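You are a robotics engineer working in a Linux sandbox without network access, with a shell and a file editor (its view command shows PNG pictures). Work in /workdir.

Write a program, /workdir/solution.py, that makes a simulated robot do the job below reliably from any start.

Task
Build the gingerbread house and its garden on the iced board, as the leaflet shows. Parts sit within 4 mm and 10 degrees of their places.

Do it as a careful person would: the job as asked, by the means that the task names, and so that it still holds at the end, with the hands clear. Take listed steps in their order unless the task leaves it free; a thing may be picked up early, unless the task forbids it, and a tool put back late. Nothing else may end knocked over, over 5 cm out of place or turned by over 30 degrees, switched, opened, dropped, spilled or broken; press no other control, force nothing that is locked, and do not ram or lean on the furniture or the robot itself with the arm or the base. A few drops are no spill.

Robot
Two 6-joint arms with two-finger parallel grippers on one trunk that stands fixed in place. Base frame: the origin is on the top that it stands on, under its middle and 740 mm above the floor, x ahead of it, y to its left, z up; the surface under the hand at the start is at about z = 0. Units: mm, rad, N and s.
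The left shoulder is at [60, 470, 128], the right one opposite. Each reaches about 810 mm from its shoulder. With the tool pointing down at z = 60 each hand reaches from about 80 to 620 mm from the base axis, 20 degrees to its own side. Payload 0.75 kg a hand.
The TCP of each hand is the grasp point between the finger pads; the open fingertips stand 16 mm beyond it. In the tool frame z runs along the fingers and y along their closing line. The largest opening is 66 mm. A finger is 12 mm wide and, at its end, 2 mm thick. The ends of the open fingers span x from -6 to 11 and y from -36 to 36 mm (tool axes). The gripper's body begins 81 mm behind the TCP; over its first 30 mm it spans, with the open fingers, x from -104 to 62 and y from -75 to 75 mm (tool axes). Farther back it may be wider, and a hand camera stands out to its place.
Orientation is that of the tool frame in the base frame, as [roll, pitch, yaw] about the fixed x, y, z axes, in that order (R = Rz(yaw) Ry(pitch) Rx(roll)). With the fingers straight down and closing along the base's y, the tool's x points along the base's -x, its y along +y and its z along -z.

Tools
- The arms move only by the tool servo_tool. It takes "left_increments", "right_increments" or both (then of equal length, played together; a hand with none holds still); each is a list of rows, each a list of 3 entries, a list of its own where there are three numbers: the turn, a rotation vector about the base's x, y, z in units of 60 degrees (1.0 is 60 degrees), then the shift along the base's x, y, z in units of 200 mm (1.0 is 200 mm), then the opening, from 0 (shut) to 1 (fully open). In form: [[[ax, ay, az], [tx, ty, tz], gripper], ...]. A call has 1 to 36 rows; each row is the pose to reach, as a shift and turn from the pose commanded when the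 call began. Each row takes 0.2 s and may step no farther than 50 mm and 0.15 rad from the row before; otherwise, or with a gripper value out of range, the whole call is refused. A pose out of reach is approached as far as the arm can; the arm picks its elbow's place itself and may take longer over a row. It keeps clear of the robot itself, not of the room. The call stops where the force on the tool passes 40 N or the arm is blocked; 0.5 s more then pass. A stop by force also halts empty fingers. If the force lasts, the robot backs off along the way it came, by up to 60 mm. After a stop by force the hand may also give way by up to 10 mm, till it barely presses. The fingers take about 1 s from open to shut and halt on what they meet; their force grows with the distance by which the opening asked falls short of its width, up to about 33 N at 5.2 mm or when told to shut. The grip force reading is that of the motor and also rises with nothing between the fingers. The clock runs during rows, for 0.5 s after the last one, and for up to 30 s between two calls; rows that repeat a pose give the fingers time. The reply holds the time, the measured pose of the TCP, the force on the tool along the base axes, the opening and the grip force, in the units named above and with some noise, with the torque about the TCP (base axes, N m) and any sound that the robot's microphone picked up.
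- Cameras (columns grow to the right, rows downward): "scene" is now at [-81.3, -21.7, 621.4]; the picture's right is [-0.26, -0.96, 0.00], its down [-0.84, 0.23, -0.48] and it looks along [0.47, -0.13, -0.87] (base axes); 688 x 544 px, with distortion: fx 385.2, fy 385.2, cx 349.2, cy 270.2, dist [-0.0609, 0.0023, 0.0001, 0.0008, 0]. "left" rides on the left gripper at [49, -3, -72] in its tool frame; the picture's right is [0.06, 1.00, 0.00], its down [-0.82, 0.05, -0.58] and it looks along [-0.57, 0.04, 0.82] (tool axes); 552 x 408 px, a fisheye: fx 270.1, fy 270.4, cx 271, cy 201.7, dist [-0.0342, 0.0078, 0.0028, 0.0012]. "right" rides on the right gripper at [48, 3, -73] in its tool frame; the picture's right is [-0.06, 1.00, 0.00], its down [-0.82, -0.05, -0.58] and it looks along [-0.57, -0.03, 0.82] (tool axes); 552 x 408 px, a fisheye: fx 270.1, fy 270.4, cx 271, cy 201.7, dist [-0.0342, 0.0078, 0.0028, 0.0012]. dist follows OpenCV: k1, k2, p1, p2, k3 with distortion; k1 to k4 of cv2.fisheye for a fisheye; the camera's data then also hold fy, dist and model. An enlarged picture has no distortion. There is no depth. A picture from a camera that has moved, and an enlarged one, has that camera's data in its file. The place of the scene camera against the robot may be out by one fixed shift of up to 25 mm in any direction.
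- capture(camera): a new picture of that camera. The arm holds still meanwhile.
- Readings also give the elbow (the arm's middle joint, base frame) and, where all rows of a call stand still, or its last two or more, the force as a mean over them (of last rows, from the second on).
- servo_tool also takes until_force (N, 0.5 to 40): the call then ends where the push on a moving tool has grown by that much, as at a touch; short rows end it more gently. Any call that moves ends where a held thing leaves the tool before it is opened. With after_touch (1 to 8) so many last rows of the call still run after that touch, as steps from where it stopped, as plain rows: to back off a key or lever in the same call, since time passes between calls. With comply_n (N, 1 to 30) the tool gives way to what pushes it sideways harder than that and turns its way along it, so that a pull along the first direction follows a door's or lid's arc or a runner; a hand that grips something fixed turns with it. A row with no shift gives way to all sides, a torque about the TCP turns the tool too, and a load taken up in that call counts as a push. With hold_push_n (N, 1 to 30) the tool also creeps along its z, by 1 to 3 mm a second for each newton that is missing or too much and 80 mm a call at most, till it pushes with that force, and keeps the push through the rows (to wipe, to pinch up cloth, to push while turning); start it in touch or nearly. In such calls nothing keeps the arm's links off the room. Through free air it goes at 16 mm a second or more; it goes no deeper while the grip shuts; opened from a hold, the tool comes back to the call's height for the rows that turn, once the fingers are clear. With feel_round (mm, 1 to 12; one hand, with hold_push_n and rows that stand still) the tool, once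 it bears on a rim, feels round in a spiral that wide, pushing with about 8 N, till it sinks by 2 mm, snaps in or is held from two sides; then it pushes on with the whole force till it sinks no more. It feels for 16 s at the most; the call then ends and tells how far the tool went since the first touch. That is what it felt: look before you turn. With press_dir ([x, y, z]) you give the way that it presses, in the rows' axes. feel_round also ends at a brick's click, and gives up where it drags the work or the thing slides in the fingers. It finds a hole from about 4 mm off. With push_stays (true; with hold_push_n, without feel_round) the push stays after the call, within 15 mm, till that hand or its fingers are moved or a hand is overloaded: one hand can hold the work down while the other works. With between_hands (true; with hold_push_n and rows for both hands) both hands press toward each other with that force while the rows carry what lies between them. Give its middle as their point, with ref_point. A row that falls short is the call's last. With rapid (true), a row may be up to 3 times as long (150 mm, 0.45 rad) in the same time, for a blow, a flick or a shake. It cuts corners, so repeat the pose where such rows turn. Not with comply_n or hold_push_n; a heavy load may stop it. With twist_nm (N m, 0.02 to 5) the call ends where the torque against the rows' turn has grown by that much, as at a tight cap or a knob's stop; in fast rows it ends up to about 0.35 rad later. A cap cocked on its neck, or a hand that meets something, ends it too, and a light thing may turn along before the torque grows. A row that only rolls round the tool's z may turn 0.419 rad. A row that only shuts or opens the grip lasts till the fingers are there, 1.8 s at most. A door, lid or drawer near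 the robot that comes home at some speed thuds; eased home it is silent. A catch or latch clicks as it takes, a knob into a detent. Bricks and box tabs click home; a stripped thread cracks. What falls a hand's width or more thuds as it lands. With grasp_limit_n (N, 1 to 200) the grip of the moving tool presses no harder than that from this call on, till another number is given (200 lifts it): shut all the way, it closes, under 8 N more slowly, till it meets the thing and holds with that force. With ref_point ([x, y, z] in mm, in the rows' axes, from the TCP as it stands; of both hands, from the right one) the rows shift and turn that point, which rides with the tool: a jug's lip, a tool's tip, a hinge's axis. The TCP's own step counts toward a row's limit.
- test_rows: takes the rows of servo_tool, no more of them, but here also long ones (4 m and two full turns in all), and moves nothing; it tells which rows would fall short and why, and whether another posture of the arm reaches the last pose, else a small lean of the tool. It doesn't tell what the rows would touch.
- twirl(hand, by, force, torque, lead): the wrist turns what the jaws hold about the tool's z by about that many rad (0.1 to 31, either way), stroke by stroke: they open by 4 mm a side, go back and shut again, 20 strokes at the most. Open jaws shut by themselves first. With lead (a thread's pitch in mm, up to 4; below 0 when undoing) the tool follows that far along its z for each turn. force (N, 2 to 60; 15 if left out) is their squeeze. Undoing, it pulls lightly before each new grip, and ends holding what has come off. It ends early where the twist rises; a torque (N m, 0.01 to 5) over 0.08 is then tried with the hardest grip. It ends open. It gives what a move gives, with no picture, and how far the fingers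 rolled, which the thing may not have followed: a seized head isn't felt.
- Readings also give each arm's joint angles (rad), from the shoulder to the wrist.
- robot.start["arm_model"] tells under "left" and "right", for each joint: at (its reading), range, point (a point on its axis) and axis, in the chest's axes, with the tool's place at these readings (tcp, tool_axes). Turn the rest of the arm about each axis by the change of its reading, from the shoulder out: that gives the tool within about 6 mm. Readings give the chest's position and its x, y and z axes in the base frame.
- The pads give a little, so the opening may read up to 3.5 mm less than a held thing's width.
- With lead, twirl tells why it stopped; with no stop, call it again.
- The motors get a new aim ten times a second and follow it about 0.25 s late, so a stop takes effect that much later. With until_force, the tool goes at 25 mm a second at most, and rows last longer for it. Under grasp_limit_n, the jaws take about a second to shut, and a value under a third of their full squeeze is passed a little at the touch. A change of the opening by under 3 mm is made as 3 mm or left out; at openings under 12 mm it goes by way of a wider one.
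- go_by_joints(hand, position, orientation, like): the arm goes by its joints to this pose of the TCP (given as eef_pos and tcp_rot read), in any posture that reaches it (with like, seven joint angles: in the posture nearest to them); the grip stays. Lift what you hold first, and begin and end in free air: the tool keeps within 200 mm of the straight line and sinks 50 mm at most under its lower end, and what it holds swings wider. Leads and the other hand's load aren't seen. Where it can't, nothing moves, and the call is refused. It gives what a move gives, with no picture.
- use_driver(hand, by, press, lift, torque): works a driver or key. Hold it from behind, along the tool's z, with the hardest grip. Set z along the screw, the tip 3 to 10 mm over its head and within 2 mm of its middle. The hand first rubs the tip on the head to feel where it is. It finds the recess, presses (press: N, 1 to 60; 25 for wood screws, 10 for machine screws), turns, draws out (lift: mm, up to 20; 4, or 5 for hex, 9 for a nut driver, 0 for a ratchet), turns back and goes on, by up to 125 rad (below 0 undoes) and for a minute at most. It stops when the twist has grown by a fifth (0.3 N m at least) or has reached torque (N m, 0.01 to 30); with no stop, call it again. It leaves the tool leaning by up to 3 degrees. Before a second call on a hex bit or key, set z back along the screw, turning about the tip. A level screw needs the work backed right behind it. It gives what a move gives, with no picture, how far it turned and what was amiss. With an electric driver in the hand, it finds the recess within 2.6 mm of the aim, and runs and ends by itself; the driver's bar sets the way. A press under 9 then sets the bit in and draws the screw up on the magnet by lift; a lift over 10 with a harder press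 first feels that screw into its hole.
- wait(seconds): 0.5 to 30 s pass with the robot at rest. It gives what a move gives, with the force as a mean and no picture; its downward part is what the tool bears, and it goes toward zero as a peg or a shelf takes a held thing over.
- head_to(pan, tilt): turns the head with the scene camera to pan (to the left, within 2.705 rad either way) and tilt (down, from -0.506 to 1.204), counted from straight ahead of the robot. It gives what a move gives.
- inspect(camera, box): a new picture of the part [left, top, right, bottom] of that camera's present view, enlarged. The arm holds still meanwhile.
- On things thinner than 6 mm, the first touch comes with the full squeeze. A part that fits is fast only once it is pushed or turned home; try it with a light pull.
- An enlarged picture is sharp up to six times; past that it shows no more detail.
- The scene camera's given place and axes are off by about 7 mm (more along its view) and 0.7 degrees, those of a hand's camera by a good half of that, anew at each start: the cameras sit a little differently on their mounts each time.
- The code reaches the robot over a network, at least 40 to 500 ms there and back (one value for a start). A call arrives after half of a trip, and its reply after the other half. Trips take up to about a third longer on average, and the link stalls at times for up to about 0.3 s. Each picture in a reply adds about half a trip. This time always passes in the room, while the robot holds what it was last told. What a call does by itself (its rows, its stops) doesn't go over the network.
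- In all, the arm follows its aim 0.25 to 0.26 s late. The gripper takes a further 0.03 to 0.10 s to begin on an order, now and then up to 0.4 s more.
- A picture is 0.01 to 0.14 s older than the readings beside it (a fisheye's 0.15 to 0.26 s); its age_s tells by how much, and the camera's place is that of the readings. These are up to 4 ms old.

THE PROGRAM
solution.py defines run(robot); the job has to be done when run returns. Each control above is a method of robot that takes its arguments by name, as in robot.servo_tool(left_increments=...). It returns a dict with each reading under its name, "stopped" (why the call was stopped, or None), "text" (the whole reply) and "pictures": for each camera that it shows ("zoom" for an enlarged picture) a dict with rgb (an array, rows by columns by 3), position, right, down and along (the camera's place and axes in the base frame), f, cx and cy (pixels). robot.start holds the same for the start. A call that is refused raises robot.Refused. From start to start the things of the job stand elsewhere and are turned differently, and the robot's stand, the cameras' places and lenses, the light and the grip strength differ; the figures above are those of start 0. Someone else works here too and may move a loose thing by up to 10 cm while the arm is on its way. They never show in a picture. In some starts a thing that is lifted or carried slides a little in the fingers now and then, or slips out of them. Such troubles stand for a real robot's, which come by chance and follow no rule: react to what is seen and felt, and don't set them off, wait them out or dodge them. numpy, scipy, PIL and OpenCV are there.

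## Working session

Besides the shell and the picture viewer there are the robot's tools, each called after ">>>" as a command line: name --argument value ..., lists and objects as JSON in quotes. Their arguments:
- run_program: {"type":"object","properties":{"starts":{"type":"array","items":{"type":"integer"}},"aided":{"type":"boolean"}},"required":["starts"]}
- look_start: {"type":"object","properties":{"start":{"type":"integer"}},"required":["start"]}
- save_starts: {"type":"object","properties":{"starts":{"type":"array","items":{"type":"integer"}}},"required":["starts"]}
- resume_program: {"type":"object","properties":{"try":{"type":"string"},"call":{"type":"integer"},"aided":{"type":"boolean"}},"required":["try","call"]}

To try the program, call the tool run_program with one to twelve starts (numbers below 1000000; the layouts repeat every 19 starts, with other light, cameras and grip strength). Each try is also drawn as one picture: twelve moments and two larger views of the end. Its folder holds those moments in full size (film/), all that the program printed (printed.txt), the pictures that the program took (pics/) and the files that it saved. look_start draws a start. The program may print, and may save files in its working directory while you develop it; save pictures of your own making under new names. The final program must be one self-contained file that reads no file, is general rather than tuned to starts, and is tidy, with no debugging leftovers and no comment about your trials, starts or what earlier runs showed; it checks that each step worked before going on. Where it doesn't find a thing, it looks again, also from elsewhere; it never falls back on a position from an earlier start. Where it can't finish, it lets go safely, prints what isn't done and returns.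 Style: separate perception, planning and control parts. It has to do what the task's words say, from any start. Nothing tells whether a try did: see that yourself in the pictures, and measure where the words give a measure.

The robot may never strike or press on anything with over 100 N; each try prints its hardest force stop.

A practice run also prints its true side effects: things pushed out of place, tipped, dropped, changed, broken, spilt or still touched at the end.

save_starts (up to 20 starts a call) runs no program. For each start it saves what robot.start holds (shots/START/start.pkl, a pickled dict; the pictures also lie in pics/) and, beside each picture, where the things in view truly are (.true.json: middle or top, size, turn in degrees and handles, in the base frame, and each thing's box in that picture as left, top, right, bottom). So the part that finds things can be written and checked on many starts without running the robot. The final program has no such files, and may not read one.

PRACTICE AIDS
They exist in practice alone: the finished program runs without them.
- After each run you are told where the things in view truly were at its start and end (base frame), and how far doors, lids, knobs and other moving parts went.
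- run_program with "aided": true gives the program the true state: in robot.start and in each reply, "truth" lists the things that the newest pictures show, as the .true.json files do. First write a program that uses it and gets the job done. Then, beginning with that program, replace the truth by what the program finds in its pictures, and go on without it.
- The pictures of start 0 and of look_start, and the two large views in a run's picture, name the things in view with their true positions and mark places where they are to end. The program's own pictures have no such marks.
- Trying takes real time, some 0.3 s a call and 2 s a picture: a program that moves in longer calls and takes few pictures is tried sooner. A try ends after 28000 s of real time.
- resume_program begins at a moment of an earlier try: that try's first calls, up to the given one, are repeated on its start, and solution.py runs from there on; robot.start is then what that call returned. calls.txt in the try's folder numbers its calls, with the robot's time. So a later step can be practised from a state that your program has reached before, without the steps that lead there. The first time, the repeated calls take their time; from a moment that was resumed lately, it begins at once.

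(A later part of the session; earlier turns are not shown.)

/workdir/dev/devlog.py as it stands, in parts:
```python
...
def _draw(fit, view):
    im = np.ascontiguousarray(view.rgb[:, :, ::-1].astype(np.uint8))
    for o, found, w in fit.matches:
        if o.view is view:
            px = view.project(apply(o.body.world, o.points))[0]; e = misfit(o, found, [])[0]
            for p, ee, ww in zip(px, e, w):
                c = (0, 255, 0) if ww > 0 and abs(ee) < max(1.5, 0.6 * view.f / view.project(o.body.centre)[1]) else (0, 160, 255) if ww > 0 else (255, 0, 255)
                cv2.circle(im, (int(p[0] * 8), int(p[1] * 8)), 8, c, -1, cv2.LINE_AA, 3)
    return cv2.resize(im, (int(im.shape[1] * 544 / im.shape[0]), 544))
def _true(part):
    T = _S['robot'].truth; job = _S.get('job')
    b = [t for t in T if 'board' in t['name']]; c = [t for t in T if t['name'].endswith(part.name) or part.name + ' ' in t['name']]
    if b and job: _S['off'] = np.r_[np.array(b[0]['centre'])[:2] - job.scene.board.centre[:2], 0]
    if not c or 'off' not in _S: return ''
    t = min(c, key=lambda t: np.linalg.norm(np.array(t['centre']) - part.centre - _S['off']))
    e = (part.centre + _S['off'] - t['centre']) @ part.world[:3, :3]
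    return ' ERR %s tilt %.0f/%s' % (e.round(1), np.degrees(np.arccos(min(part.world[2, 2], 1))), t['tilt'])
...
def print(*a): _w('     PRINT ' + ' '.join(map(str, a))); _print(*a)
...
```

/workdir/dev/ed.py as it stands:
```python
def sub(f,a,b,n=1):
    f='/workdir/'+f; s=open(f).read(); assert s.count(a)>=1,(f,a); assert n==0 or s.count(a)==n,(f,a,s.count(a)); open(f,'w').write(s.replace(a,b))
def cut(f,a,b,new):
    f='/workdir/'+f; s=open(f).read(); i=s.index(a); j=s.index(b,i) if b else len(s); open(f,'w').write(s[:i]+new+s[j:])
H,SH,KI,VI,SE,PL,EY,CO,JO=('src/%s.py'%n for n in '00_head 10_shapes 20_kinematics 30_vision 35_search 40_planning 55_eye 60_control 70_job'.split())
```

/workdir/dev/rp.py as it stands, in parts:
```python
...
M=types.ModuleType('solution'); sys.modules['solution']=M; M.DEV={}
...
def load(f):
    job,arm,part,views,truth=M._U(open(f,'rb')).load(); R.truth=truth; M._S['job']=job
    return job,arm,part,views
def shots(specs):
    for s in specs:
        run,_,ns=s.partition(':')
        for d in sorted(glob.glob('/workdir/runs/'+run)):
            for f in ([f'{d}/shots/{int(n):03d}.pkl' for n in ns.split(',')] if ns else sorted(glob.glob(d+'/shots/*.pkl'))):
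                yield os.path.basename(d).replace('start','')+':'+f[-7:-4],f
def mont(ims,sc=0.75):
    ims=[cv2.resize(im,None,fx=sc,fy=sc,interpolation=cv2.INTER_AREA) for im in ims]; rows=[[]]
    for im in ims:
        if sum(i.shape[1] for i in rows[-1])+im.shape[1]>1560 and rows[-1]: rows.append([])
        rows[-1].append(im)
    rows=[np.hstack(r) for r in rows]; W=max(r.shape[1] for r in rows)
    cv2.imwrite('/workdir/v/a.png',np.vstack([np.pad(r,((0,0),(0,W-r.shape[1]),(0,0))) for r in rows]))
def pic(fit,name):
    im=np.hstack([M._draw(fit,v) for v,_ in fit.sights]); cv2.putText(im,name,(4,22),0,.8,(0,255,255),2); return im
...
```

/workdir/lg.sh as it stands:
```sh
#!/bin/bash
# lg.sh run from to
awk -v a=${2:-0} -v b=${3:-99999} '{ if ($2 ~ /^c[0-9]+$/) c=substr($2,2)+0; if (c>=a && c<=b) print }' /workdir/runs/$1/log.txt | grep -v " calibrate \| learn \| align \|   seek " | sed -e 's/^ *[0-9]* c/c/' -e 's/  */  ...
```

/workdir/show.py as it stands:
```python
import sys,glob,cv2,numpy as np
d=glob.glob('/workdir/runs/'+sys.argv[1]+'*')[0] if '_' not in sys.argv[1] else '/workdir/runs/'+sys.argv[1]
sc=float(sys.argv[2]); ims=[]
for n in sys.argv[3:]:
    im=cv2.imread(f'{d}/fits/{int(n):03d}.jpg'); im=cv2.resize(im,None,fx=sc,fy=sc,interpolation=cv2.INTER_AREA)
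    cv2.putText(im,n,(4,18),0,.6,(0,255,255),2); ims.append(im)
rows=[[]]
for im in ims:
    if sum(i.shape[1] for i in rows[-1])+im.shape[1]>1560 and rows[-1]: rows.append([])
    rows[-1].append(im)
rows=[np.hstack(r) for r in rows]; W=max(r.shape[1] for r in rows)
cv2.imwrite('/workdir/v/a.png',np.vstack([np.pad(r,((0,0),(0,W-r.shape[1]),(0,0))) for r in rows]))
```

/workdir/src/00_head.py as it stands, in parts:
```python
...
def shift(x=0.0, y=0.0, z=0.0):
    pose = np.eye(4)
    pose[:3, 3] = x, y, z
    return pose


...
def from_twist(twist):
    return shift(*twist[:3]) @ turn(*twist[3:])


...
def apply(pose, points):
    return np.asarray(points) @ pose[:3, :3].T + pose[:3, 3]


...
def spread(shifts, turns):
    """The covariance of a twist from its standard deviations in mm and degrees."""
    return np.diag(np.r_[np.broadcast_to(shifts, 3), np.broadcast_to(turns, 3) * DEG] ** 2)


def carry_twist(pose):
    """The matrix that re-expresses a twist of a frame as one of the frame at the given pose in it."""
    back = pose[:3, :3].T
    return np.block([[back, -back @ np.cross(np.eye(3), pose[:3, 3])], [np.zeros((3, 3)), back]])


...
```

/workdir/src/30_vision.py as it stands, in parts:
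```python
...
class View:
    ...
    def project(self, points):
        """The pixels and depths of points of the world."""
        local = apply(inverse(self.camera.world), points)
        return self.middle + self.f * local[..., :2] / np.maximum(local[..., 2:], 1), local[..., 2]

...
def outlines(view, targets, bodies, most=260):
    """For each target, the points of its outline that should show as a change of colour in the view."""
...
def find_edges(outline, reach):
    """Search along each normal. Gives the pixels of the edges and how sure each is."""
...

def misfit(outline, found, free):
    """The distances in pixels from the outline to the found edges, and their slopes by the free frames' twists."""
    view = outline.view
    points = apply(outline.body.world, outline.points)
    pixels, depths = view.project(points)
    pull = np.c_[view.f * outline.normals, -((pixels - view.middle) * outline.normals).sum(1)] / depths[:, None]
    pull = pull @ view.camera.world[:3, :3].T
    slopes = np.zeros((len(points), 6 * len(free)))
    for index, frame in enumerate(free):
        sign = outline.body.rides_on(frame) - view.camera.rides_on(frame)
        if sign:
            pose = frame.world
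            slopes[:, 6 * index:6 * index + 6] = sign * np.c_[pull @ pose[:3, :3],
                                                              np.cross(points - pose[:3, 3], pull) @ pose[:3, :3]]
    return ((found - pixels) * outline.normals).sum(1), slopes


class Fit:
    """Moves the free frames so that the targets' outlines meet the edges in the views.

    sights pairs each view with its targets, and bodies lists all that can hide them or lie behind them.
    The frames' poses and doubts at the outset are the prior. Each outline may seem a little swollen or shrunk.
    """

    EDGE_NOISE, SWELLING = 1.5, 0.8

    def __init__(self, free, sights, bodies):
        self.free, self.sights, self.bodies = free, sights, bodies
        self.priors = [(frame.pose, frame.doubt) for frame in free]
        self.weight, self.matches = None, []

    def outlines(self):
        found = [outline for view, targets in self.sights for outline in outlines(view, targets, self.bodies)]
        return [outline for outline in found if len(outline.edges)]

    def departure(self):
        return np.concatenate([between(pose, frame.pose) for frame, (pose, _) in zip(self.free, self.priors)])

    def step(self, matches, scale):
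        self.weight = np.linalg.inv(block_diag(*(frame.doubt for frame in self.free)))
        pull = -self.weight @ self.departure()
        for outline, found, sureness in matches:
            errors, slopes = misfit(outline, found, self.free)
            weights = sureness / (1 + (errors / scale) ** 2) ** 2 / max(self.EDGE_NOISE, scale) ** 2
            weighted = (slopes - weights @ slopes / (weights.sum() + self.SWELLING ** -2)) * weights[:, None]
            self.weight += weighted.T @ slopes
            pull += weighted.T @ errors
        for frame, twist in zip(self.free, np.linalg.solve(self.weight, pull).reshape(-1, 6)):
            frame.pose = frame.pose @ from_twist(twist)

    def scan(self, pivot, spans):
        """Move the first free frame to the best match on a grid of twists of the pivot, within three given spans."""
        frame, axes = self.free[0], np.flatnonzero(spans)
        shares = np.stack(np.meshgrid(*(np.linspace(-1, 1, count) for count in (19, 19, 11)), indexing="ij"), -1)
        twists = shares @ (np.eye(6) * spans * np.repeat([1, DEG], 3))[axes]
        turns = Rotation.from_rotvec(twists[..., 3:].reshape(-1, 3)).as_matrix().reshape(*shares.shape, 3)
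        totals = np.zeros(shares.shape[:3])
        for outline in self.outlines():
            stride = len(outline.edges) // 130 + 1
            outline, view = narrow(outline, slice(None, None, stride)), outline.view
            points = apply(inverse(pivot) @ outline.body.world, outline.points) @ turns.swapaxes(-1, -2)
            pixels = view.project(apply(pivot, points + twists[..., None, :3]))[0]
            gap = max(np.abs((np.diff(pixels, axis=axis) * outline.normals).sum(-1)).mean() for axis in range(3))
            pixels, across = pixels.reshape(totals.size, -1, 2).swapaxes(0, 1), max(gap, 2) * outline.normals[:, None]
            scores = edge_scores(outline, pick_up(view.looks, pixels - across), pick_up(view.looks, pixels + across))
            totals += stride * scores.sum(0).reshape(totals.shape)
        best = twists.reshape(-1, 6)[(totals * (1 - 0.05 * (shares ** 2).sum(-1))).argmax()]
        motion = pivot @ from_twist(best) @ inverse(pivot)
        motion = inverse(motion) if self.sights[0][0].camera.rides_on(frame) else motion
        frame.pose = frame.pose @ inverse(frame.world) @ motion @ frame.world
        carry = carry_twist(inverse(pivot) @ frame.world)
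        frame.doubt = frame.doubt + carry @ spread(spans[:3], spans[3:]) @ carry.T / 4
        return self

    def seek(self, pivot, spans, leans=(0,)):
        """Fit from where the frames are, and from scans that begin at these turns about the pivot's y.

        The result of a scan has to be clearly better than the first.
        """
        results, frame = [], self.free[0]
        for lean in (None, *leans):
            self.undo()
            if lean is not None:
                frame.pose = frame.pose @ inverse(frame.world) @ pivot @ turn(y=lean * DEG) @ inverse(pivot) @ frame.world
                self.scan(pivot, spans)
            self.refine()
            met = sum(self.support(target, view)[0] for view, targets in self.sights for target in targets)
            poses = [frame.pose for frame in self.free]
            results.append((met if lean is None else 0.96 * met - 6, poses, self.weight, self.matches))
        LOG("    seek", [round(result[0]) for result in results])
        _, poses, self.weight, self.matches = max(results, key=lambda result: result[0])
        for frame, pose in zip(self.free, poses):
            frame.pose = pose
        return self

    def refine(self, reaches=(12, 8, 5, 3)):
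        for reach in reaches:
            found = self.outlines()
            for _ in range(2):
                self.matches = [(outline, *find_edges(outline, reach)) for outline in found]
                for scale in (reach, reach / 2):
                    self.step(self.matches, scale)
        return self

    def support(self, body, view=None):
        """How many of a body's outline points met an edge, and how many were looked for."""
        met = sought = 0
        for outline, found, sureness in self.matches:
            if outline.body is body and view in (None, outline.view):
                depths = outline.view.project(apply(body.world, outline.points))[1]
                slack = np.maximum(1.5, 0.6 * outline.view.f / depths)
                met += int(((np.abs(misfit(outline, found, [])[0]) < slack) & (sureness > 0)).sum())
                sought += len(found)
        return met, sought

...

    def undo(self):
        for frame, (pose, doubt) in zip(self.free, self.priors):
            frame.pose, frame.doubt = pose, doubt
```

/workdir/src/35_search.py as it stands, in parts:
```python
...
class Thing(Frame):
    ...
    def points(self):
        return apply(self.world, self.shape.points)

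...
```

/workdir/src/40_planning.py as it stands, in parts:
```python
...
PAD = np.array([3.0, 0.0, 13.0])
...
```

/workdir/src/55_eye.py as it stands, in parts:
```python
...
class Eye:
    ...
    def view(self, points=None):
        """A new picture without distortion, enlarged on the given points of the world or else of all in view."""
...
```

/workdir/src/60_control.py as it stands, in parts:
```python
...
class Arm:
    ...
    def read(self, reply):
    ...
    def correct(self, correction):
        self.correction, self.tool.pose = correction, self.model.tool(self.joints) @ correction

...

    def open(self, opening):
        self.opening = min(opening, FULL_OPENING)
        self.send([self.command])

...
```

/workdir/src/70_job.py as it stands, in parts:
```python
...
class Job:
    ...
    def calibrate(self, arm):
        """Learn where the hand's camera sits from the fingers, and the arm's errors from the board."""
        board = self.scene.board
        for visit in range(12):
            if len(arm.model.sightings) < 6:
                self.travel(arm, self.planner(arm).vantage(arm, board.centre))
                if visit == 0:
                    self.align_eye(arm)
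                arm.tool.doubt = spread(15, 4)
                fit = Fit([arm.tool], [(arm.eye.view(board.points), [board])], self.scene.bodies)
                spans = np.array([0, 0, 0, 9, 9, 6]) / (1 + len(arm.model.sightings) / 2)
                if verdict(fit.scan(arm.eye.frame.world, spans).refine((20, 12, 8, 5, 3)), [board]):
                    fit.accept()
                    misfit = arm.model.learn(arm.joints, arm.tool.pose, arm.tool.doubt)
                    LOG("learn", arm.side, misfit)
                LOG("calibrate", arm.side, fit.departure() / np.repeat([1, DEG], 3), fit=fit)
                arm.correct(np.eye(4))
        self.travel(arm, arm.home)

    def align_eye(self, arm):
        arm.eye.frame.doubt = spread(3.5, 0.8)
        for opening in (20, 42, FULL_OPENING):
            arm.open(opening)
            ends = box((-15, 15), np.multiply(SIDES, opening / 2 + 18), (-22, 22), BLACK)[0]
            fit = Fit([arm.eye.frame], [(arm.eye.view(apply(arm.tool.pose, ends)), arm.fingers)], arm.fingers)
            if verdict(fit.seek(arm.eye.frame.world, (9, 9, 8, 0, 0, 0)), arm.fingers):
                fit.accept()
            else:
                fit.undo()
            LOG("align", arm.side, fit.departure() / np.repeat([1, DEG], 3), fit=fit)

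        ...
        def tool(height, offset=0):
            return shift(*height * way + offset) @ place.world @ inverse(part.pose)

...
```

```bash
cd /workdir && sort -n /tmp/mem.txt | tail -1; ./lg.sh 018_start1 105 150 200 | grep -v "examine" | cut -c1-190 | head -50
```

```text
1322
c105 step right wall
c105 plan right wall left seat 2.38 [-31.8 0. 54.1 0. 2.1 0.] 30
c106 confirm wall True [0. -0.1 0. 0. 0. 0.1] #48 146/148
c108 locate wall True [-0.6 0.8 0. 0.1 -0.1 -0.3] corr [0. -0.4 0.1 0. 0. -0.] #49 167/187 ERR [-1.3 0.7 -1.] tilt 0/0
c109 settle left [0. 0.8 -1. -0.2 -0.1 0.2]
c110 gripped wall 5.50 6.80 [0.8 0.2 -0.4 -0.1 -0.4 -0.3]
c115 board [-0. 0.4 0.1 -0. 0. -0.] corr [-0.3 -0.3 0.5 0.1 -0.2 0.] #50 175/234 | 443/451
c115 locate wall True [-0.4 -0. 0.6 -0. 0.3 0.] corr [-0.3 -0.3 0.5 0.1 -0.2 0.] #51 61/68 | 0/0 0/0 0/0 ERR [-0.6 -0. 0.1] tilt 0/0
c118 board [0.1 -0.3 0. -0.1 0. 0.] corr [0.9 0.1 0.5 -0. -0.1 0.] #52 386/416 | 164/214
c118 locate wall True [9.3 0. -3.1 0. -3.2 -0.1] corr [0.9 0.1 0.5 -0. -0.1 0.] #53 70/76 | 0/2 0/0 0/0 ERR [6.1 0.7 -3.1] tilt 3/1
c120 settle left [0.2 -0.7 2.2 -0.2 0. 0.1]
c121 lowered wall [-0.6 -0.3 -1.4 -0. 0.3 0.]
c122 lowered wall [-0.3 0.2 -1.3 0.5 -0.2 -0.3]
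c126 board [0. -0.1 0. 0. 0. 0.] corr [0.6 -0.1 0.3 0. 0.1 -0.] #54 378/386 | 85/117
c126 locate wall True [-1.3 0.2 -0.1 0.1 0. 0.2] corr [0.6 -0.1 0.2 0. 0.1 -0.] #55 157/167 | 0/0 0/0 0/0 ERR [5.8 0.6 -1.2] tilt 0/0
c126 placed wall [-1.3 0.2 -0.1 0.1 0. 0.2]
c128 step door gable
c128 plan door gable left seat 0.27 [-3.9 0. 94.8 0. 2.6 0.] 40
c129 confirm door gable True [0. 0.6 0. 0.4 0. -0.] #56 362/379
c131 locate door gable True [0.5 0.1 0. 0. 0. -0.2] corr [0.1 -0. 0.1 0. -0. -0.] #57 21/23 ERR [-0.2 0.4 -0.8] tilt 1/0
c132 settle left [0.3 1. 0.1 0. -0.1 -0.1]
c133 gripped door gable 5.50 6.80 [2. 1. 2.2 -0. -0. -0.4]
c137 board [-0.1 0.3 -0. -0. 0.1 -0.] corr [0.3 0.5 0.1 -0.1 -0.1 -0.] #58 447/465 | 540/566
c137 locate door gable True [-0.5 -0.2 1.1 -0.2 0. 0.1] corr [0.5 0.6 1.7 -0.1 -0.1 -0.] #59 98/108 | 301/308 51/51 0/0 ERR [-0.9 -0.3 -1.1] tilt 1/1
c140 board [-0.1 -0.2 -0.1 0. 0. 0.] corr [-0.1 0.3 0.4 -0. -0.2 -0.1] #60 397/425 | 439/508
c140 locate door gable True [7.7 0.4 -0. 0.4 -5.4 -0.2] corr [0.1 -0.3 0.8 -0.1 -0.3 -0.] #61 75/80 | 284/329 29/34 0/0 ERR [-0. -0. 0.] tilt 5/5
c141 settle left [0.8 -0.8 1.6 -0.1 -0.3 -0.1]
c142 lowered door gable [1.3 1.2 2.1 0.2 -0.4 0.1]
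c143 lowered door gable [1.7 1.8 5.9 0.4 -0.4 -0.]
 PRINT door gable: the door gable didn't go home
c146 agreement board 0.62 0.84
c147 confirm board True [0.1 0.1 0.1 0.1 -0. -0.] #62 667/690 33/39 8/82 299/310
c147 step door gable
c150 locate door gable True [12. 0.2 2.4 -0. -9.2 0.1] corr [0.5 0.7 1.1 -0.2 0.1 0.] #63 84/87 | 299/318 64/65 28/29 ERR [-0.8 0.8 -0.9] tilt 46/47
 PRINT door gable: the door gable can't be brought there
```

```bash
cd /workdir && ./lg.sh 018_start10 84 140 200 | grep -v "examine" | cut -c1-190 | head -50;  ./lg.sh 018_start5 98 112 200 | head
```

```text
c84 step left wall
c84 plan left wall left seat 0.12 [1.6 -0. 46.2 -3.1 -0. 0.5] 40
c85 confirm wall True [0.2 -0.3 -0. -0.2 -0.1 -0.2] #40 154/158
c87 locate wall True [1.5 -0.4 -0. -0.2 0. 0.1] corr [-0.3 -0. -0.1 0. -0. -0.] #41 207/216 ERR [1.4 1.3 -1.2] tilt 0/0
c89 settle left [0.3 -1.1 -0.4 0.1 0.1 -0.2]
c90 gripped wall 5.80 6.80 [0.5 -1.2 0.4 0.1 0. -0.2]
c94 board [-0.1 0.3 -0. -0. -0. -0.1] corr [1. 1.6 0.8 -0.4 0.2 -0.8] #42 558/565 | 643/646
c94 locate wall True [-1. 0. 0.8 -0.1 0.2 0.] corr [-0.6 -0.7 0.1 -0.4 0.2 -0.8] #43 58/61 | 30/31 0/0 0/0 ERR [-0.2 -0. -1.] tilt 0/0
c97 board [0.2 -0.2 -0.2 0. -0. 0.1] corr [-1.4 -0.3 -3.1 0.2 -0.1 -0.1] #44 480/568 | 553/579
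c97 locate wall True [0.1 -0.4 0.2 -0.2 -0.5 0.2] corr [-1.4 -0.1 -3.1 0.2 -0.1 -0.1] #45 86/89 | 26/31 0/0 0/0 ERR [-0. 0.4 4.2] tilt 1/0
c99 settle left [-0. -1.2 -0.6 -0.1 -0. 0.2]
c100 lowered wall [0.5 -0.3 0.1 -0.2 -0.1 0.2]
c101 lowered wall [-0.2 0.8 4. -0. 0.1 -0.2]
 PRINT left wall: the wall didn't go home
c104 step left wall
c107 locate wall True [-0. -0.1 0.1 -0.4 -0. -0.2] corr [0.4 1. 0.2 -0.1 0.1 -0.] #46 43/46 | 278/281 96/99 13/14 ERR [0.2 -1.6 -0.5] tilt 45/46
c107 plan left wall left seat 1.59 [3. -0. 44.6 -3.1 -0. 0.6] 40
c110 board [-0.1 0.3 -0. -0. 0. 0.] corr [1.3 -0.5 0.2 0.3 0.3 0.2] #47 564/574 | 624/630
c110 locate wall True [0.3 0.2 0.2 0.3 -0.2 0.1] corr [0.3 -0.1 -0.2 0.3 0.3 0.2] #48 71/77 | 23/23 0/0 0/0 ERR [0.3 0.7 -0.1] tilt 1/1
c113 board [0. 0.1 -0.2 -0. -0. -0.] corr [-2.1 -0.3 -3.7 0.2 -0.1 -0.1] #49 475/582 | 542/575
c113 locate wall True [0.3 -0.1 0.4 0.1 -0.2 0.] corr [-2.1 -0. -3.7 0.3 -0.1 -0.1] #50 88/94 | 2/18 0/0 0/0 ERR [-0.2 1.3 5.9] tilt 0/1
c114 settle left [-0.8 -0.6 0.1 -0.3 0. -0.1]
c115 lowered wall [-1. 0.5 1.7 0.1 0.3 0.2]
c116 lowered wall [-1.6 1.1 5.3 0.3 0.5 -0.]
 PRINT left wall: the wall didn't go home
c119 step left wall
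c122 locate wall True [0. -0.1 -0.1 -0.3 -0.1 -0.1] corr [0.5 0.9 0.3 -0.2 0.1 -0.] #51 43/46 | 284/289 96/106 10/12 ERR [0.9 -1.2 -0.7] tilt 45/46
c122 plan left wall left seat 3.07 [2.8 0. 44. -3.1 0. 0.6] 40
c125 board [-0. 0.1 0. 0. 0. 0.] corr [1.4 -0.4 0.4 0.3 0.3 0.3] #52 562/568 | 628/635
c125 locate wall True [0.2 0.3 0.2 0.3 -0.1 0.1] corr [0.3 -0.5 -0.1 0.3 0.4 0.3] #53 66/74 | 13/14 0/0 0/0 ERR [1. 0.7 0.2] tilt 1/1
c128 board [0. 0. -0.1 -0. -0. -0.] corr [-1.8 0. -3.6 0.2 -0.1 -0.] #54 486/592 | 536/565
c128 locate wall True [0.3 -0. 0.4 0.2 -0.1 0.] corr [-1.8 -0.1 -3.6 0.2 -0.1 -0.] #55 93/96 | 9/14 0/0 0/0 ERR [-0.1 0.2 5.9] tilt 0/0
c129 settle left [-0.9 -0.8 0.8 -0. 0.1 0.]
c130 lowered wall [0.3 -0.3 1.8 0.3 0. 0.4]
c131 lowered wall [-0.3 0.8 5.5 0.1 0.6 -0.1]
 PRINT left wall: the wall didn't go home
c134 step left wall
c137 locate wall True [-0.1 -0.2 -0.5 -0.4 -0.3 -0.2] corr [0.6 0.9 0.3 -0.2 0.1 -0.] #56 43/47 | 284/289 100/104 10/12 ERR [0.9 -0.8 -1.] tilt 45/46
c137 plan left wall left hand 4.44 [2.7 -0.1 43.8 -3.1 -0. 0.6] 40
c140 locate wall True [-0. -0.2 -0. -0.1 -0.1 0.2] corr [0.2 -0.5 0.2 -0.4 0.1 0.2] #57 102/124 | 229/242 54/55 0/0 ERR [1.1 0.1 -0.2] tilt 0/1
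c98 lowered wall [0.3 1.2 -1.2 0.2 -0.1 0.1]
c99 lowered wall [0.6 -0.4 -0. -0.2 -0.3 0.]
c103 board [-0. -0. -0.1 0. -0. 0.] corr [-0.5 -0.5 0.2 0.2 -0.1 -0.1] #46 369/382 | 363/390
c103 locate wall True [0.9 -0.1 0. 0.2 0. -0.1] corr [-0.5 -0.5 0.2 0.2 -0.1 -0.1] #47 134/135 | 0/0 0/0 0/0 ERR [0.8 0.7 -1.3] tilt 0/0
c103 placed wall [0.9 -0.1 0. 0.2 0. -0.1]
c105 step right wall
c105 plan right wall right seat 1.29 [30. -0. 55.7 -2.8 -0. 1.3] 30
c106 confirm wall True [0.1 -0.1 0. 0.2 -0. 0.] #48 154/155
 PRINT right wall: there is no free way
c107 step right wall
```

```bash
cd /workdir && python show.py 018_start10 1 44 && cp v/a.png v/b.png && python show.py 018_start1 1 53 && python -c "
import cv2,numpy as np
a,b=cv2.imread('v/a.png'),cv2.imread('v/b.png'); cv2.imwrite('v/a.png',np.vstack([a,b]))"; grep "calibrate\|align\|learn" runs/018_start10/log.txt | cut -c1-120 | head -16
```

```text
  71 c26 align left [ 2.6  4.8 -2.8  0.1  0.  -0. ] #14 156/157 163/163
  73 c28 align left [ 0.2  0.2 -0.6 -0.  -0.1  0.1] #15 139/139 131/131
  76 c30 align left [ 0.   0.  -0.1  0.  -0.   0. ] #16 88/93 108/109
  78 c31 learn left 0.02
  78 c31 calibrate left [-4.  -5.1  3.3  0.4 -0.1 -2.4] #17 636/679
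  83 c33 learn left 0.06
  83 c33 calibrate left [ 0.7 -0.7  0.3 -0.1 -1.2  0.3] #18 648/654
  89 c35 learn left 0.62
  89 c35 calibrate left [-2.   0.2  0.7  0.3 -0.1  0.1] #19 718/720
  93 c37 learn left 0.80
  93 c37 calibrate left [ 0.6  0.7  0.4  0.2 -0.4  0. ] #20 639/671
  99 c39 learn left 0.33
  99 c39 calibrate left [ 0.  -0.1  0.2 -0.  -0.2 -0. ] #21 601/610
 104 c41 learn left 0.52
 104 c41 calibrate left [ 0.6  0.4  0.6 -0.  -0.2 -0.1] #22 613/614
 113 c45 align right [-1.5  3.7 -3.2 -0.4 -0.  -0.1] #23 160/160 156/156
```

View /workdir/v/a.png

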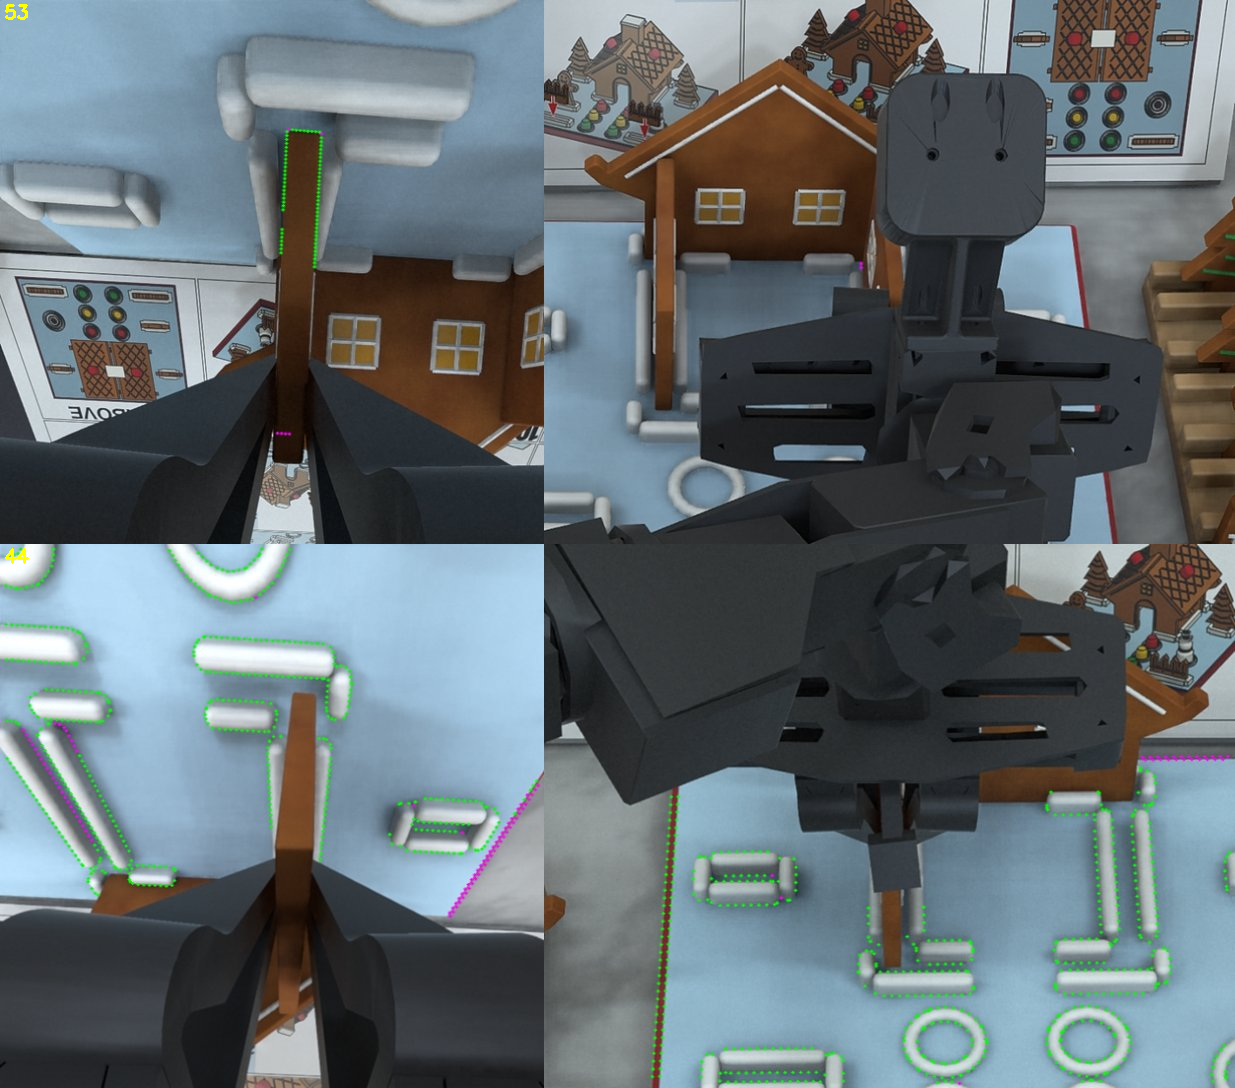

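```bash
cd /workdir && for s in 10 4 0 1; do echo start $s; sed -n '94,99p' runs/018_start$s/calls.txt | cut -c1-70; done; cd dev; python - <<'EOF' 2>&1 | grep -v Warn
from rp import *
ims=[]
for name,f in shots(['018_start1:51,53']):
    job,arm,part,views=load(f)
    carry = carry_twist(shift(*-PAD) @ part.pose); part.doubt = carry @ spread((1, 0.4, 1), 1) @ carry.T
    fit=Fit([part,arm.tool],[(views[0],[part])],job.scene.bodies)
    fit.matches=[(o,*find_edges(o,3)) for o in fit.outlines()]; ims.append(pic(fit,name)); print(fit.support(part),M._true(part))
    if '53' in name: fit.refine(); ims.append(pic(fit,name)); print(fit.support(part),fit.departure()[:6]/U,M._true(part))
mont(ims,0.95)
EOF
```

```text
start 10
94 160.6 s inspect
95 164.7 s servo_tool
96 164.7 s inspect
97 164.9 s inspect
98 166.8 s servo_tool
99 167.5 s servo_tool
start 4
94 184.7 s inspect
95 186.7 s servo_tool
96 188.3 s servo_tool
97 189.2 s servo_tool
98 190.4 s servo_tool
99 192.4 s servo_tool
start 0
94 176.5 s inspect
95 180.5 s servo_tool
96 180.7 s inspect
97 181.0 s inspect
98 183.2 s servo_tool
99 184.9 s servo_tool
start 1
94 179.8 s servo_tool
95 180.0 s inspect
96 180.3 s inspect
97 182.4 s servo_tool
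98 183.9 s servo_tool
99 184.8 s servo_tool
(57, 68)  ERR [-0.4 -0.  -0.5] tilt 0/0
(82, 91)  ERR [-1.3  0.7  0.4] tilt 1/1
(54, 85) [ 0.2 -0.1  0.1 -0.2 -0.1  0.1]  ERR [-1.2  0.6  0.5] tilt 0/1
```

View /workdir/v/a.png

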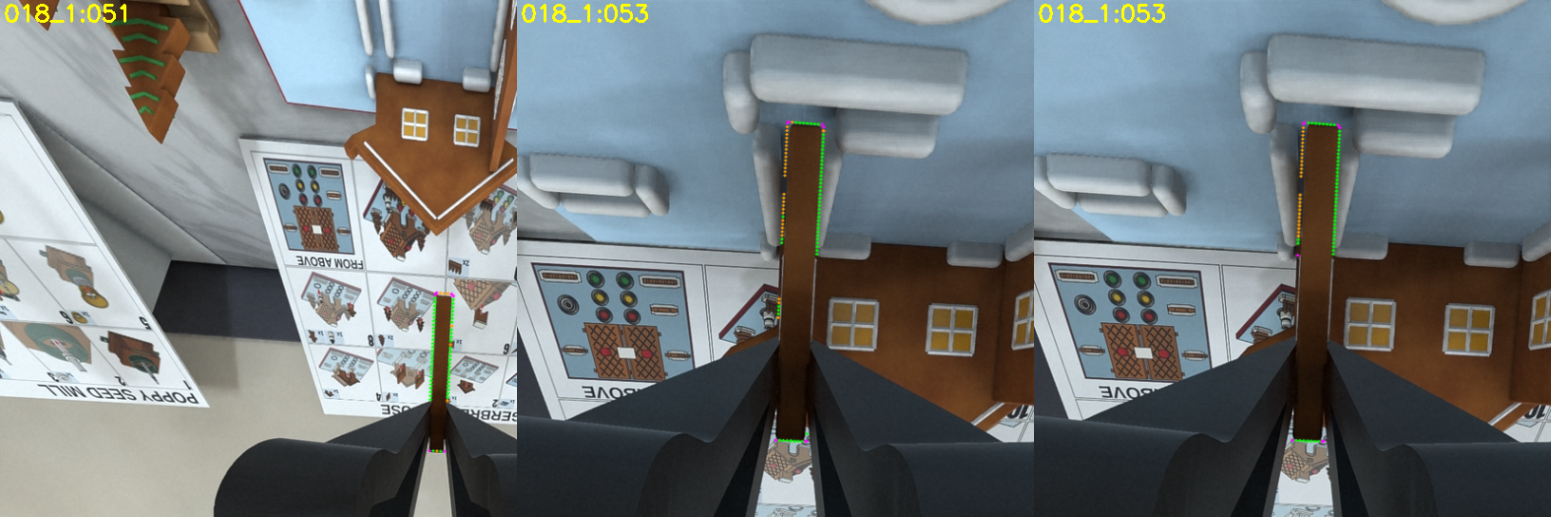

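```bash
cd /workdir && python - <<'EOF'
exec(open('dev/ed.py').read())
sub(VI,'''    EDGE_NOISE, SWELLING = 1.5, 0.8
''','''    EDGE_NOISE = 1.5
''')
sub(VI,'''        self.weight, self.matches = None, []
''','''        self.weight, self.matches, self.swellings = None, [], {}
''')
cut(VI,'    def step(self, matches, scale):','    def scan(','''    def step(self, scale):
        self.weight = np.linalg.inv(block_diag(*(frame.doubt for frame in self.free)))
        pull, means = -self.weight @ self.departure(), {}
        for outline, found, sureness in self.matches:
            errors, slopes = misfit(outline, found, self.free)
            weights = sureness / (1 + ((errors - self.swellings.get(outline[:2], 0)) / scale) ** 2) ** 2
            weights /= max(self.EDGE_NOISE, scale) ** 2
            shares = weights / (weights.sum() + max(0.8, 0.3 * magnification(outline).mean()) ** -2)
            means[outline[:2]] = shares @ errors, shares @ slopes
            weighted = (slopes - shares @ slopes) * weights[:, None]
            self.weight += weighted.T @ slopes
            pull += weighted.T @ errors
        twists = np.linalg.solve(self.weight, pull)
        self.swellings = {key: error - slopes @ twists for key, (error, slopes) in means.items()}
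        for frame, twist in zip(self.free, twists.reshape(-1, 6)):
            frame.pose = frame.pose @ from_twist(twist)

''')
sub(VI,'self.step(self.matches, scale)','self.step(scale)')
cut(VI,'                depths = outline.view.project(apply(body.world','                sought +=','''                slack = np.maximum(1.5, 0.5 * magnification(outline))
                errors = misfit(outline, found, [])[0] - np.clip(self.swellings.get(outline[:2], 0), -slack, slack)
                met += int(((np.abs(errors) < slack) & (sureness > 0)).sum())
''')
sub(VI,'''def misfit(outline''','''def magnification(outline):
    """The pixels per mm at an outline's points."""
    return outline.view.f / outline.view.project(apply(outline.body.world, outline.points))[1]


def misfit(outline''')
sub(VI,'''poses, self.weight, self.matches))''','''poses, self.weight, self.matches, self.swellings))''')
sub(VI,'''_, poses, self.weight, self.matches = max(''','''_, poses, self.weight, self.matches, self.swellings = max(''')
sub(VI,'''    def undo(self):
''','''    def undo(self):
        self.swellings = {}
''')
sub(CO,'''    def open(self, opening):''','''    def rest(self):
        """Come to rest, as a hand camera's picture is older than the readings."""
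        self.read(self.robot.wait(seconds=0.5))

    def open(self, opening):''')
sub(JO,'''        arm.correct(np.eye(4))
        arm.tool.doubt = arm.model.doubt''','''        arm.rest()
        arm.correct(np.eye(4))
        arm.tool.doubt = arm.model.doubt''')
sub(JO,'''                arm.tool.doubt = spread(15, 4)
''','''                arm.rest()
                arm.tool.doubt = spread(15, 4)
''')
sub(JO,'''            arm.open(opening)
            ends =''','''            arm.open(opening)
            arm.rest()
            ends =''')
EOF
sed -i "s/e = misfit(o, found, \[\])\[0\]$/e = misfit(o, found, [])[0] - fit.swellings.get(o[:2], 0)/" dev/devlog.py; grep -c swellings dev/devlog.py
cd dev; time python rp.py odd '018_*' 2>&1 | grep -v Warn | cut -c1-170 | tail -70
```

```text
1
018_0:110 snowman held True [ 0.   0.1  0.8 -0.1 -0.  -0. ] [184, 169] 31/53 71/78  ERR [ 0.4  0.9 -0. ] tilt 0/0
018_0:112 snowman held True [-0.   0.6 -0.5 -0.2 -0.1 -0.5] [176, 160] 82/129 45/45  ERR [-0.2  1.8  0.5] tilt 0/1
018_0:128 red gumdrop held True [-0.3 -0.2  0.4 -0.  -0.3  0.1] [90, 83] 35/62 0/0  ERR [-0.5  0.4  1.4] tilt 0/0
018_0:130 red gumdrop rest True [-0.3  0.   0.3  0.2 -0.  -0.1]  46/71 0/0  ERR [-1.  -0.7 -1.4] tilt 0/0
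018_0:132 red gumdrop rest True [ 0.1  0.4  0.  -0.  -0.   0.1]  60/93  ERR [-0.2 -0.8 -0.7] tilt 0/0
018_0:134 red gumdrop held True [ 0.2  0.3  1.4  0.1 -0.2  0.2] [228, 216] 29/52 40/40  ERR [-0.5 -1.   1.6] tilt 1/1
018_0:136 red gumdrop held False [-0.2  0.8 -0.4 -0.1 -0.2  0.2] [74, 66] 5/48 0/0  ERR [-0.4  0.2  2.1] tilt 0/0
018_0:137 red gumdrop held True [ 0.1  0.3 -0.2  0.1  0.1 -0.1] [197, 184] 37/60 24/24  ERR [ 0.9 -1.4  0.3] tilt 0/1
018_0:139 red gumdrop held True [ 0.1 -0.2 -0.   0.2 -0.3  0. ] [235, 220] 26/49 35/36  ERR [ 0.  -0.3 -0.1] tilt 1/0
018_0:141 red gumdrop held False [-0.   0.8 -0.3  0.  -0.1  0.2] [70, 62] 5/47 0/0  ERR [-0.2 -0.3  1.9] tilt 0/0
018_0:143 red gumdrop rest False [-0.7 -0.  -0.  -0.   0.   0. ]  8/73 0/0  ERR [-0.3  0.9 -1.6] tilt 0/0
018_0:145 yellow gumdrop rest True [-0.8  0.3 -0.  -0.   0.  -0.5]  43/90 
018_0:147 yellow gumdrop held True [ 0.1 -0.1  0.4  0.1 -0.4 -0.1] [158, 149] 22/46 28/29 
018_0:149 yellow gumdrop held False [-0.4 -1.3 -0.2 -0.2  0.1  0. ] [43, 38] 0/48 0/0 
018_0:150 yellow gumdrop held True [ 0.2 -0.1 -0.6 -0.9 -0.3 -0. ] [129, 115] 15/63 32/34 
018_0:152 yellow gumdrop held True [-0.1 -0.1  0.4  0.1 -0.  -0.1] [160, 147] 23/46 30/30 
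018_0:154 yellow gumdrop held False [-0.5 -1.2 -0.3 -0.2  0.2  0.1] [64, 59] 0/45 0/0 
018_0:155 yellow gumdrop held True [ 0.2 -0.1 -0.5 -0.7 -0.4  0. ] [123, 113] 11/63 32/33 
018_0:157 yellow gumdrop held True [-0.2 -0.   0.5  0.1  0.5 -0.1] [161, 150] 23/47 28/28 
018_0:159 yellow gumdrop held False [-0.5 -1.3 -0.3 -0.2  0.2 -0.1] [41, 39] 1/43 0/0 
018_0:160 yellow gumdrop held True [ 0.1 -0.1 -0.4 -0.4 -0.4  0.1] [123, 112] 8/64 29/31 
018_0:162 yellow gumdrop held True [-0.5 -0.5  0.2  0.8  0.4 -0.1] [144, 135] 27/42 21/22 
018_0:164 yellow gumdrop held False [-0.4 -1.3 -0.3 -0.3  0.1 -0. ] [46, 37] 1/44 0/0 
018_0:165 yellow gumdrop held True [ 0.1 -0.1 -0.3 -0.2 -0.2 -0.1] [117, 105] 8/65 28/32 
018_0:167 yellow gumdrop held True [-0.4 -0.3  0.3  0.7  0.5 -0.1] [143, 140] 24/48 20/21 
018_0:169 yellow gumdrop held False [-0.4 -1.3 -0.3 -0.3  0.1 -0.1] [49, 47] 1/45 0/0 
018_0:170 yellow gumdrop held True [ 0.1  0.  -0.3 -0.  -0.3  0.1] [120, 110] 8/63 30/32 
018_0:174 yellow gumdrop held False [-0.4 -1.3 -0.3 -0.2  0.1  0. ] [43, 36] 0/48 0/0 
018_0:175 yellow gumdrop held True [ 0.1 -0.  -0.3 -0.1 -0.2 -0.1] [121, 110] 7/62 28/32 
018_0:179 yellow gumdrop held False [-0.2 -1.2 -0.2 -0.2 -0.   0. ] [72, 62] 0/49 0/0 
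018_1:061 door gable held True [ 7.7  0.4 -0.1  0.3 -5.3 -0.1] [379, 367] 66/78 282/326  ERR [-0.  0. -0.] tilt 5/5
018_1:063 door gable held True [12.   0.1  2.3 -0.1 -9.2  0.2] [210, 432] 81/87 282/318  ERR [-0.8  0.8 -1. ] tilt 46/47
018_10:035 window gable held True [ 3.2  1.2  0.1  0.8 -0.7  0.2] [619, 588] 110/125 474/502  ERR [ 1.   0.7 -1.9] tilt 1/0
018_10:037 window gable held True [-4.  -0.   0.   0.   0.9 -0.1] [642, 611] 120/123 457/470  ERR [ 0.9 -0.2 -0.5] tilt 0/1
018_10:059 wall held True [ 2.4 -0.5  6.  -0.5 -0.6 -0.1] [289, 480] 71/81 316/334  ERR [ 1.   0.8 -0.9] tilt 45/46
018_10:069 wall held True [-12.2  -0.    2.1   0.    4.5  -0.3] [279, 456] 79/86 302/312  ERR [ 1.2  0.6 -0.6] tilt 46/46
018_10:071 wall held True [ 6.5  0.1  4.5  0.2 -7.8  0.1] [115, 122] 133/142  ERR [3.8 0.7 3.5] tilt 8/1
018_4:065 roof rest False [ 0.  0.  0. -0.  0. -0.] [380, 362] 0/137  ERR [86.9 26.3  0.2] tilt 0/0
018_4:101 tree held True [ 0.1  0.4 -3.1  0.3  0.5  0.1] [465, 441] 36/41 280/285  ERR [ 0.2  1.  -0.6] tilt 45/46
018_4:103 tree held True [ 0.3 -0.1  0.2 -0.  -0.5 -0.5] [394, 379] 17/32 291/313  ERR [-0.6  0.5 -1. ] tilt 0/1
018_4:149 yellow gumdrop rest True [0.9 0.  0.  0.  0.  0.1] [69, 56] 39/81 
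018_4:151 yellow gumdrop held True [-0.3 -0.1 -4.7 -0.6 -0.1  0.1] [24, 27] 34/45 0/0 
018_4:153 yellow gumdrop held False [-0.2 -0.  -0.1 -0.2  0.3  0. ] [19, 12] 17/52 0/0 
018_4:154 yellow gumdrop held True [ 0.4 -0.2  6.2 -0.1 -0.3  0.1] [119, 123] 27/77 29/32 
018_4:158 yellow gumdrop held False [-0.   0.1 -0.1  0.  -0.1 -0.1] [20, 14] 21/50 0/0 
018_4:159 yellow gumdrop held True [-0.1 -0.1 -0.   0.2  0.2  0.1] [124, 114] 54/80 6/36 
018_4:163 yellow gumdrop held True [-0.2  0.  -0.1 -0.1  0.2 -0. ] [19, 14] 19/39 0/0 
018_4:165 yellow gumdrop rest False [-0.6 -0.9 -0.   0.  -0.  -0. ]  0/73 0/0 
018_4:173 yellow gumdrop rest True [ 0.2 -0.5  0.3 -0.4  0.1  0.4] [55, 49] 32/76 14/14 
018_4:181 green gumdrop rest True [ 0.6 -1.2  1.1 -0.4 -0.5 -0. ] [57, 48] 40/79 28/28 
018_7:089 chimney held True [ 0.1  2.6  1.7  4.4 -0.5 -0.5] [84, 78] 74/86 0/0  ERR [0.1 0.8 2.3] tilt 4/1
018_7:090 chimney held True [-0.3 -0.6 -3.2 -4.7  1.   0.5] [217, 211] 94/118 25/68  ERR [ 1.  -1.2  0.6] tilt 51/50
018_7:130 man held True [ 4.3  0.3 -2.1  0.1 -3.1 -0.1] [172, 150] 61/65 68/69  ERR [-1.3 -0.1 -0.2] tilt 3/4
018_7:131 man held True [ 3.2 -0.  -2.7  0.  -3.   0.1] [242, 246] 86/88 71/75  ERR [0.4 1.2 0.4] tilt 46/46
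018_7:156 red gumdrop rest True [-0.2 -1.   0.4 -0.1 -0.1 -0.4] [69, 59] 54/84 0/0  ERR [-0.6 -0.5 -1. ] tilt 0/0
018_7:158 yellow gumdrop rest True [-1.3  0.3  0.   0.   0.   0.1]  57/89 
018_7:164 yellow gumdrop rest False [-1.   0.4  0.2  0.4 -0.5  0.1] [60, 51] 9/80 8/16 
018_7:166 yellow gumdrop rest True [-1.   0.2  0.   0.  -0.   0.5]  39/85 
018_7:168 yellow gumdrop held True [-0.   0.5 -5.8 -0.2  0.7  0.2] [34, 34] 42/51 0/0 
018_7:170 yellow gumdrop held True [-0.1  0.2 -0.   0.2  0.2  0.1] [25, 18] 25/50 0/0 
018_7:172 yellow gumdrop rest False [0. 0. 0. 0. 0. 0.]  0/69 0/0 
018_7:195 fence held True [  4.5  -0.4  -4.1  -0.7 -11.4  -0.1] [204, 366] 48/58 226/258  ERR [-0.7  0.1 -0.5] tilt 46/46
n 308 quantiles [[0.0, 0.5, 0.9], [0.7, 0.84, 0.95]]
real	2m3.726s
user	3m7.663s
sys	0m2.755s
```

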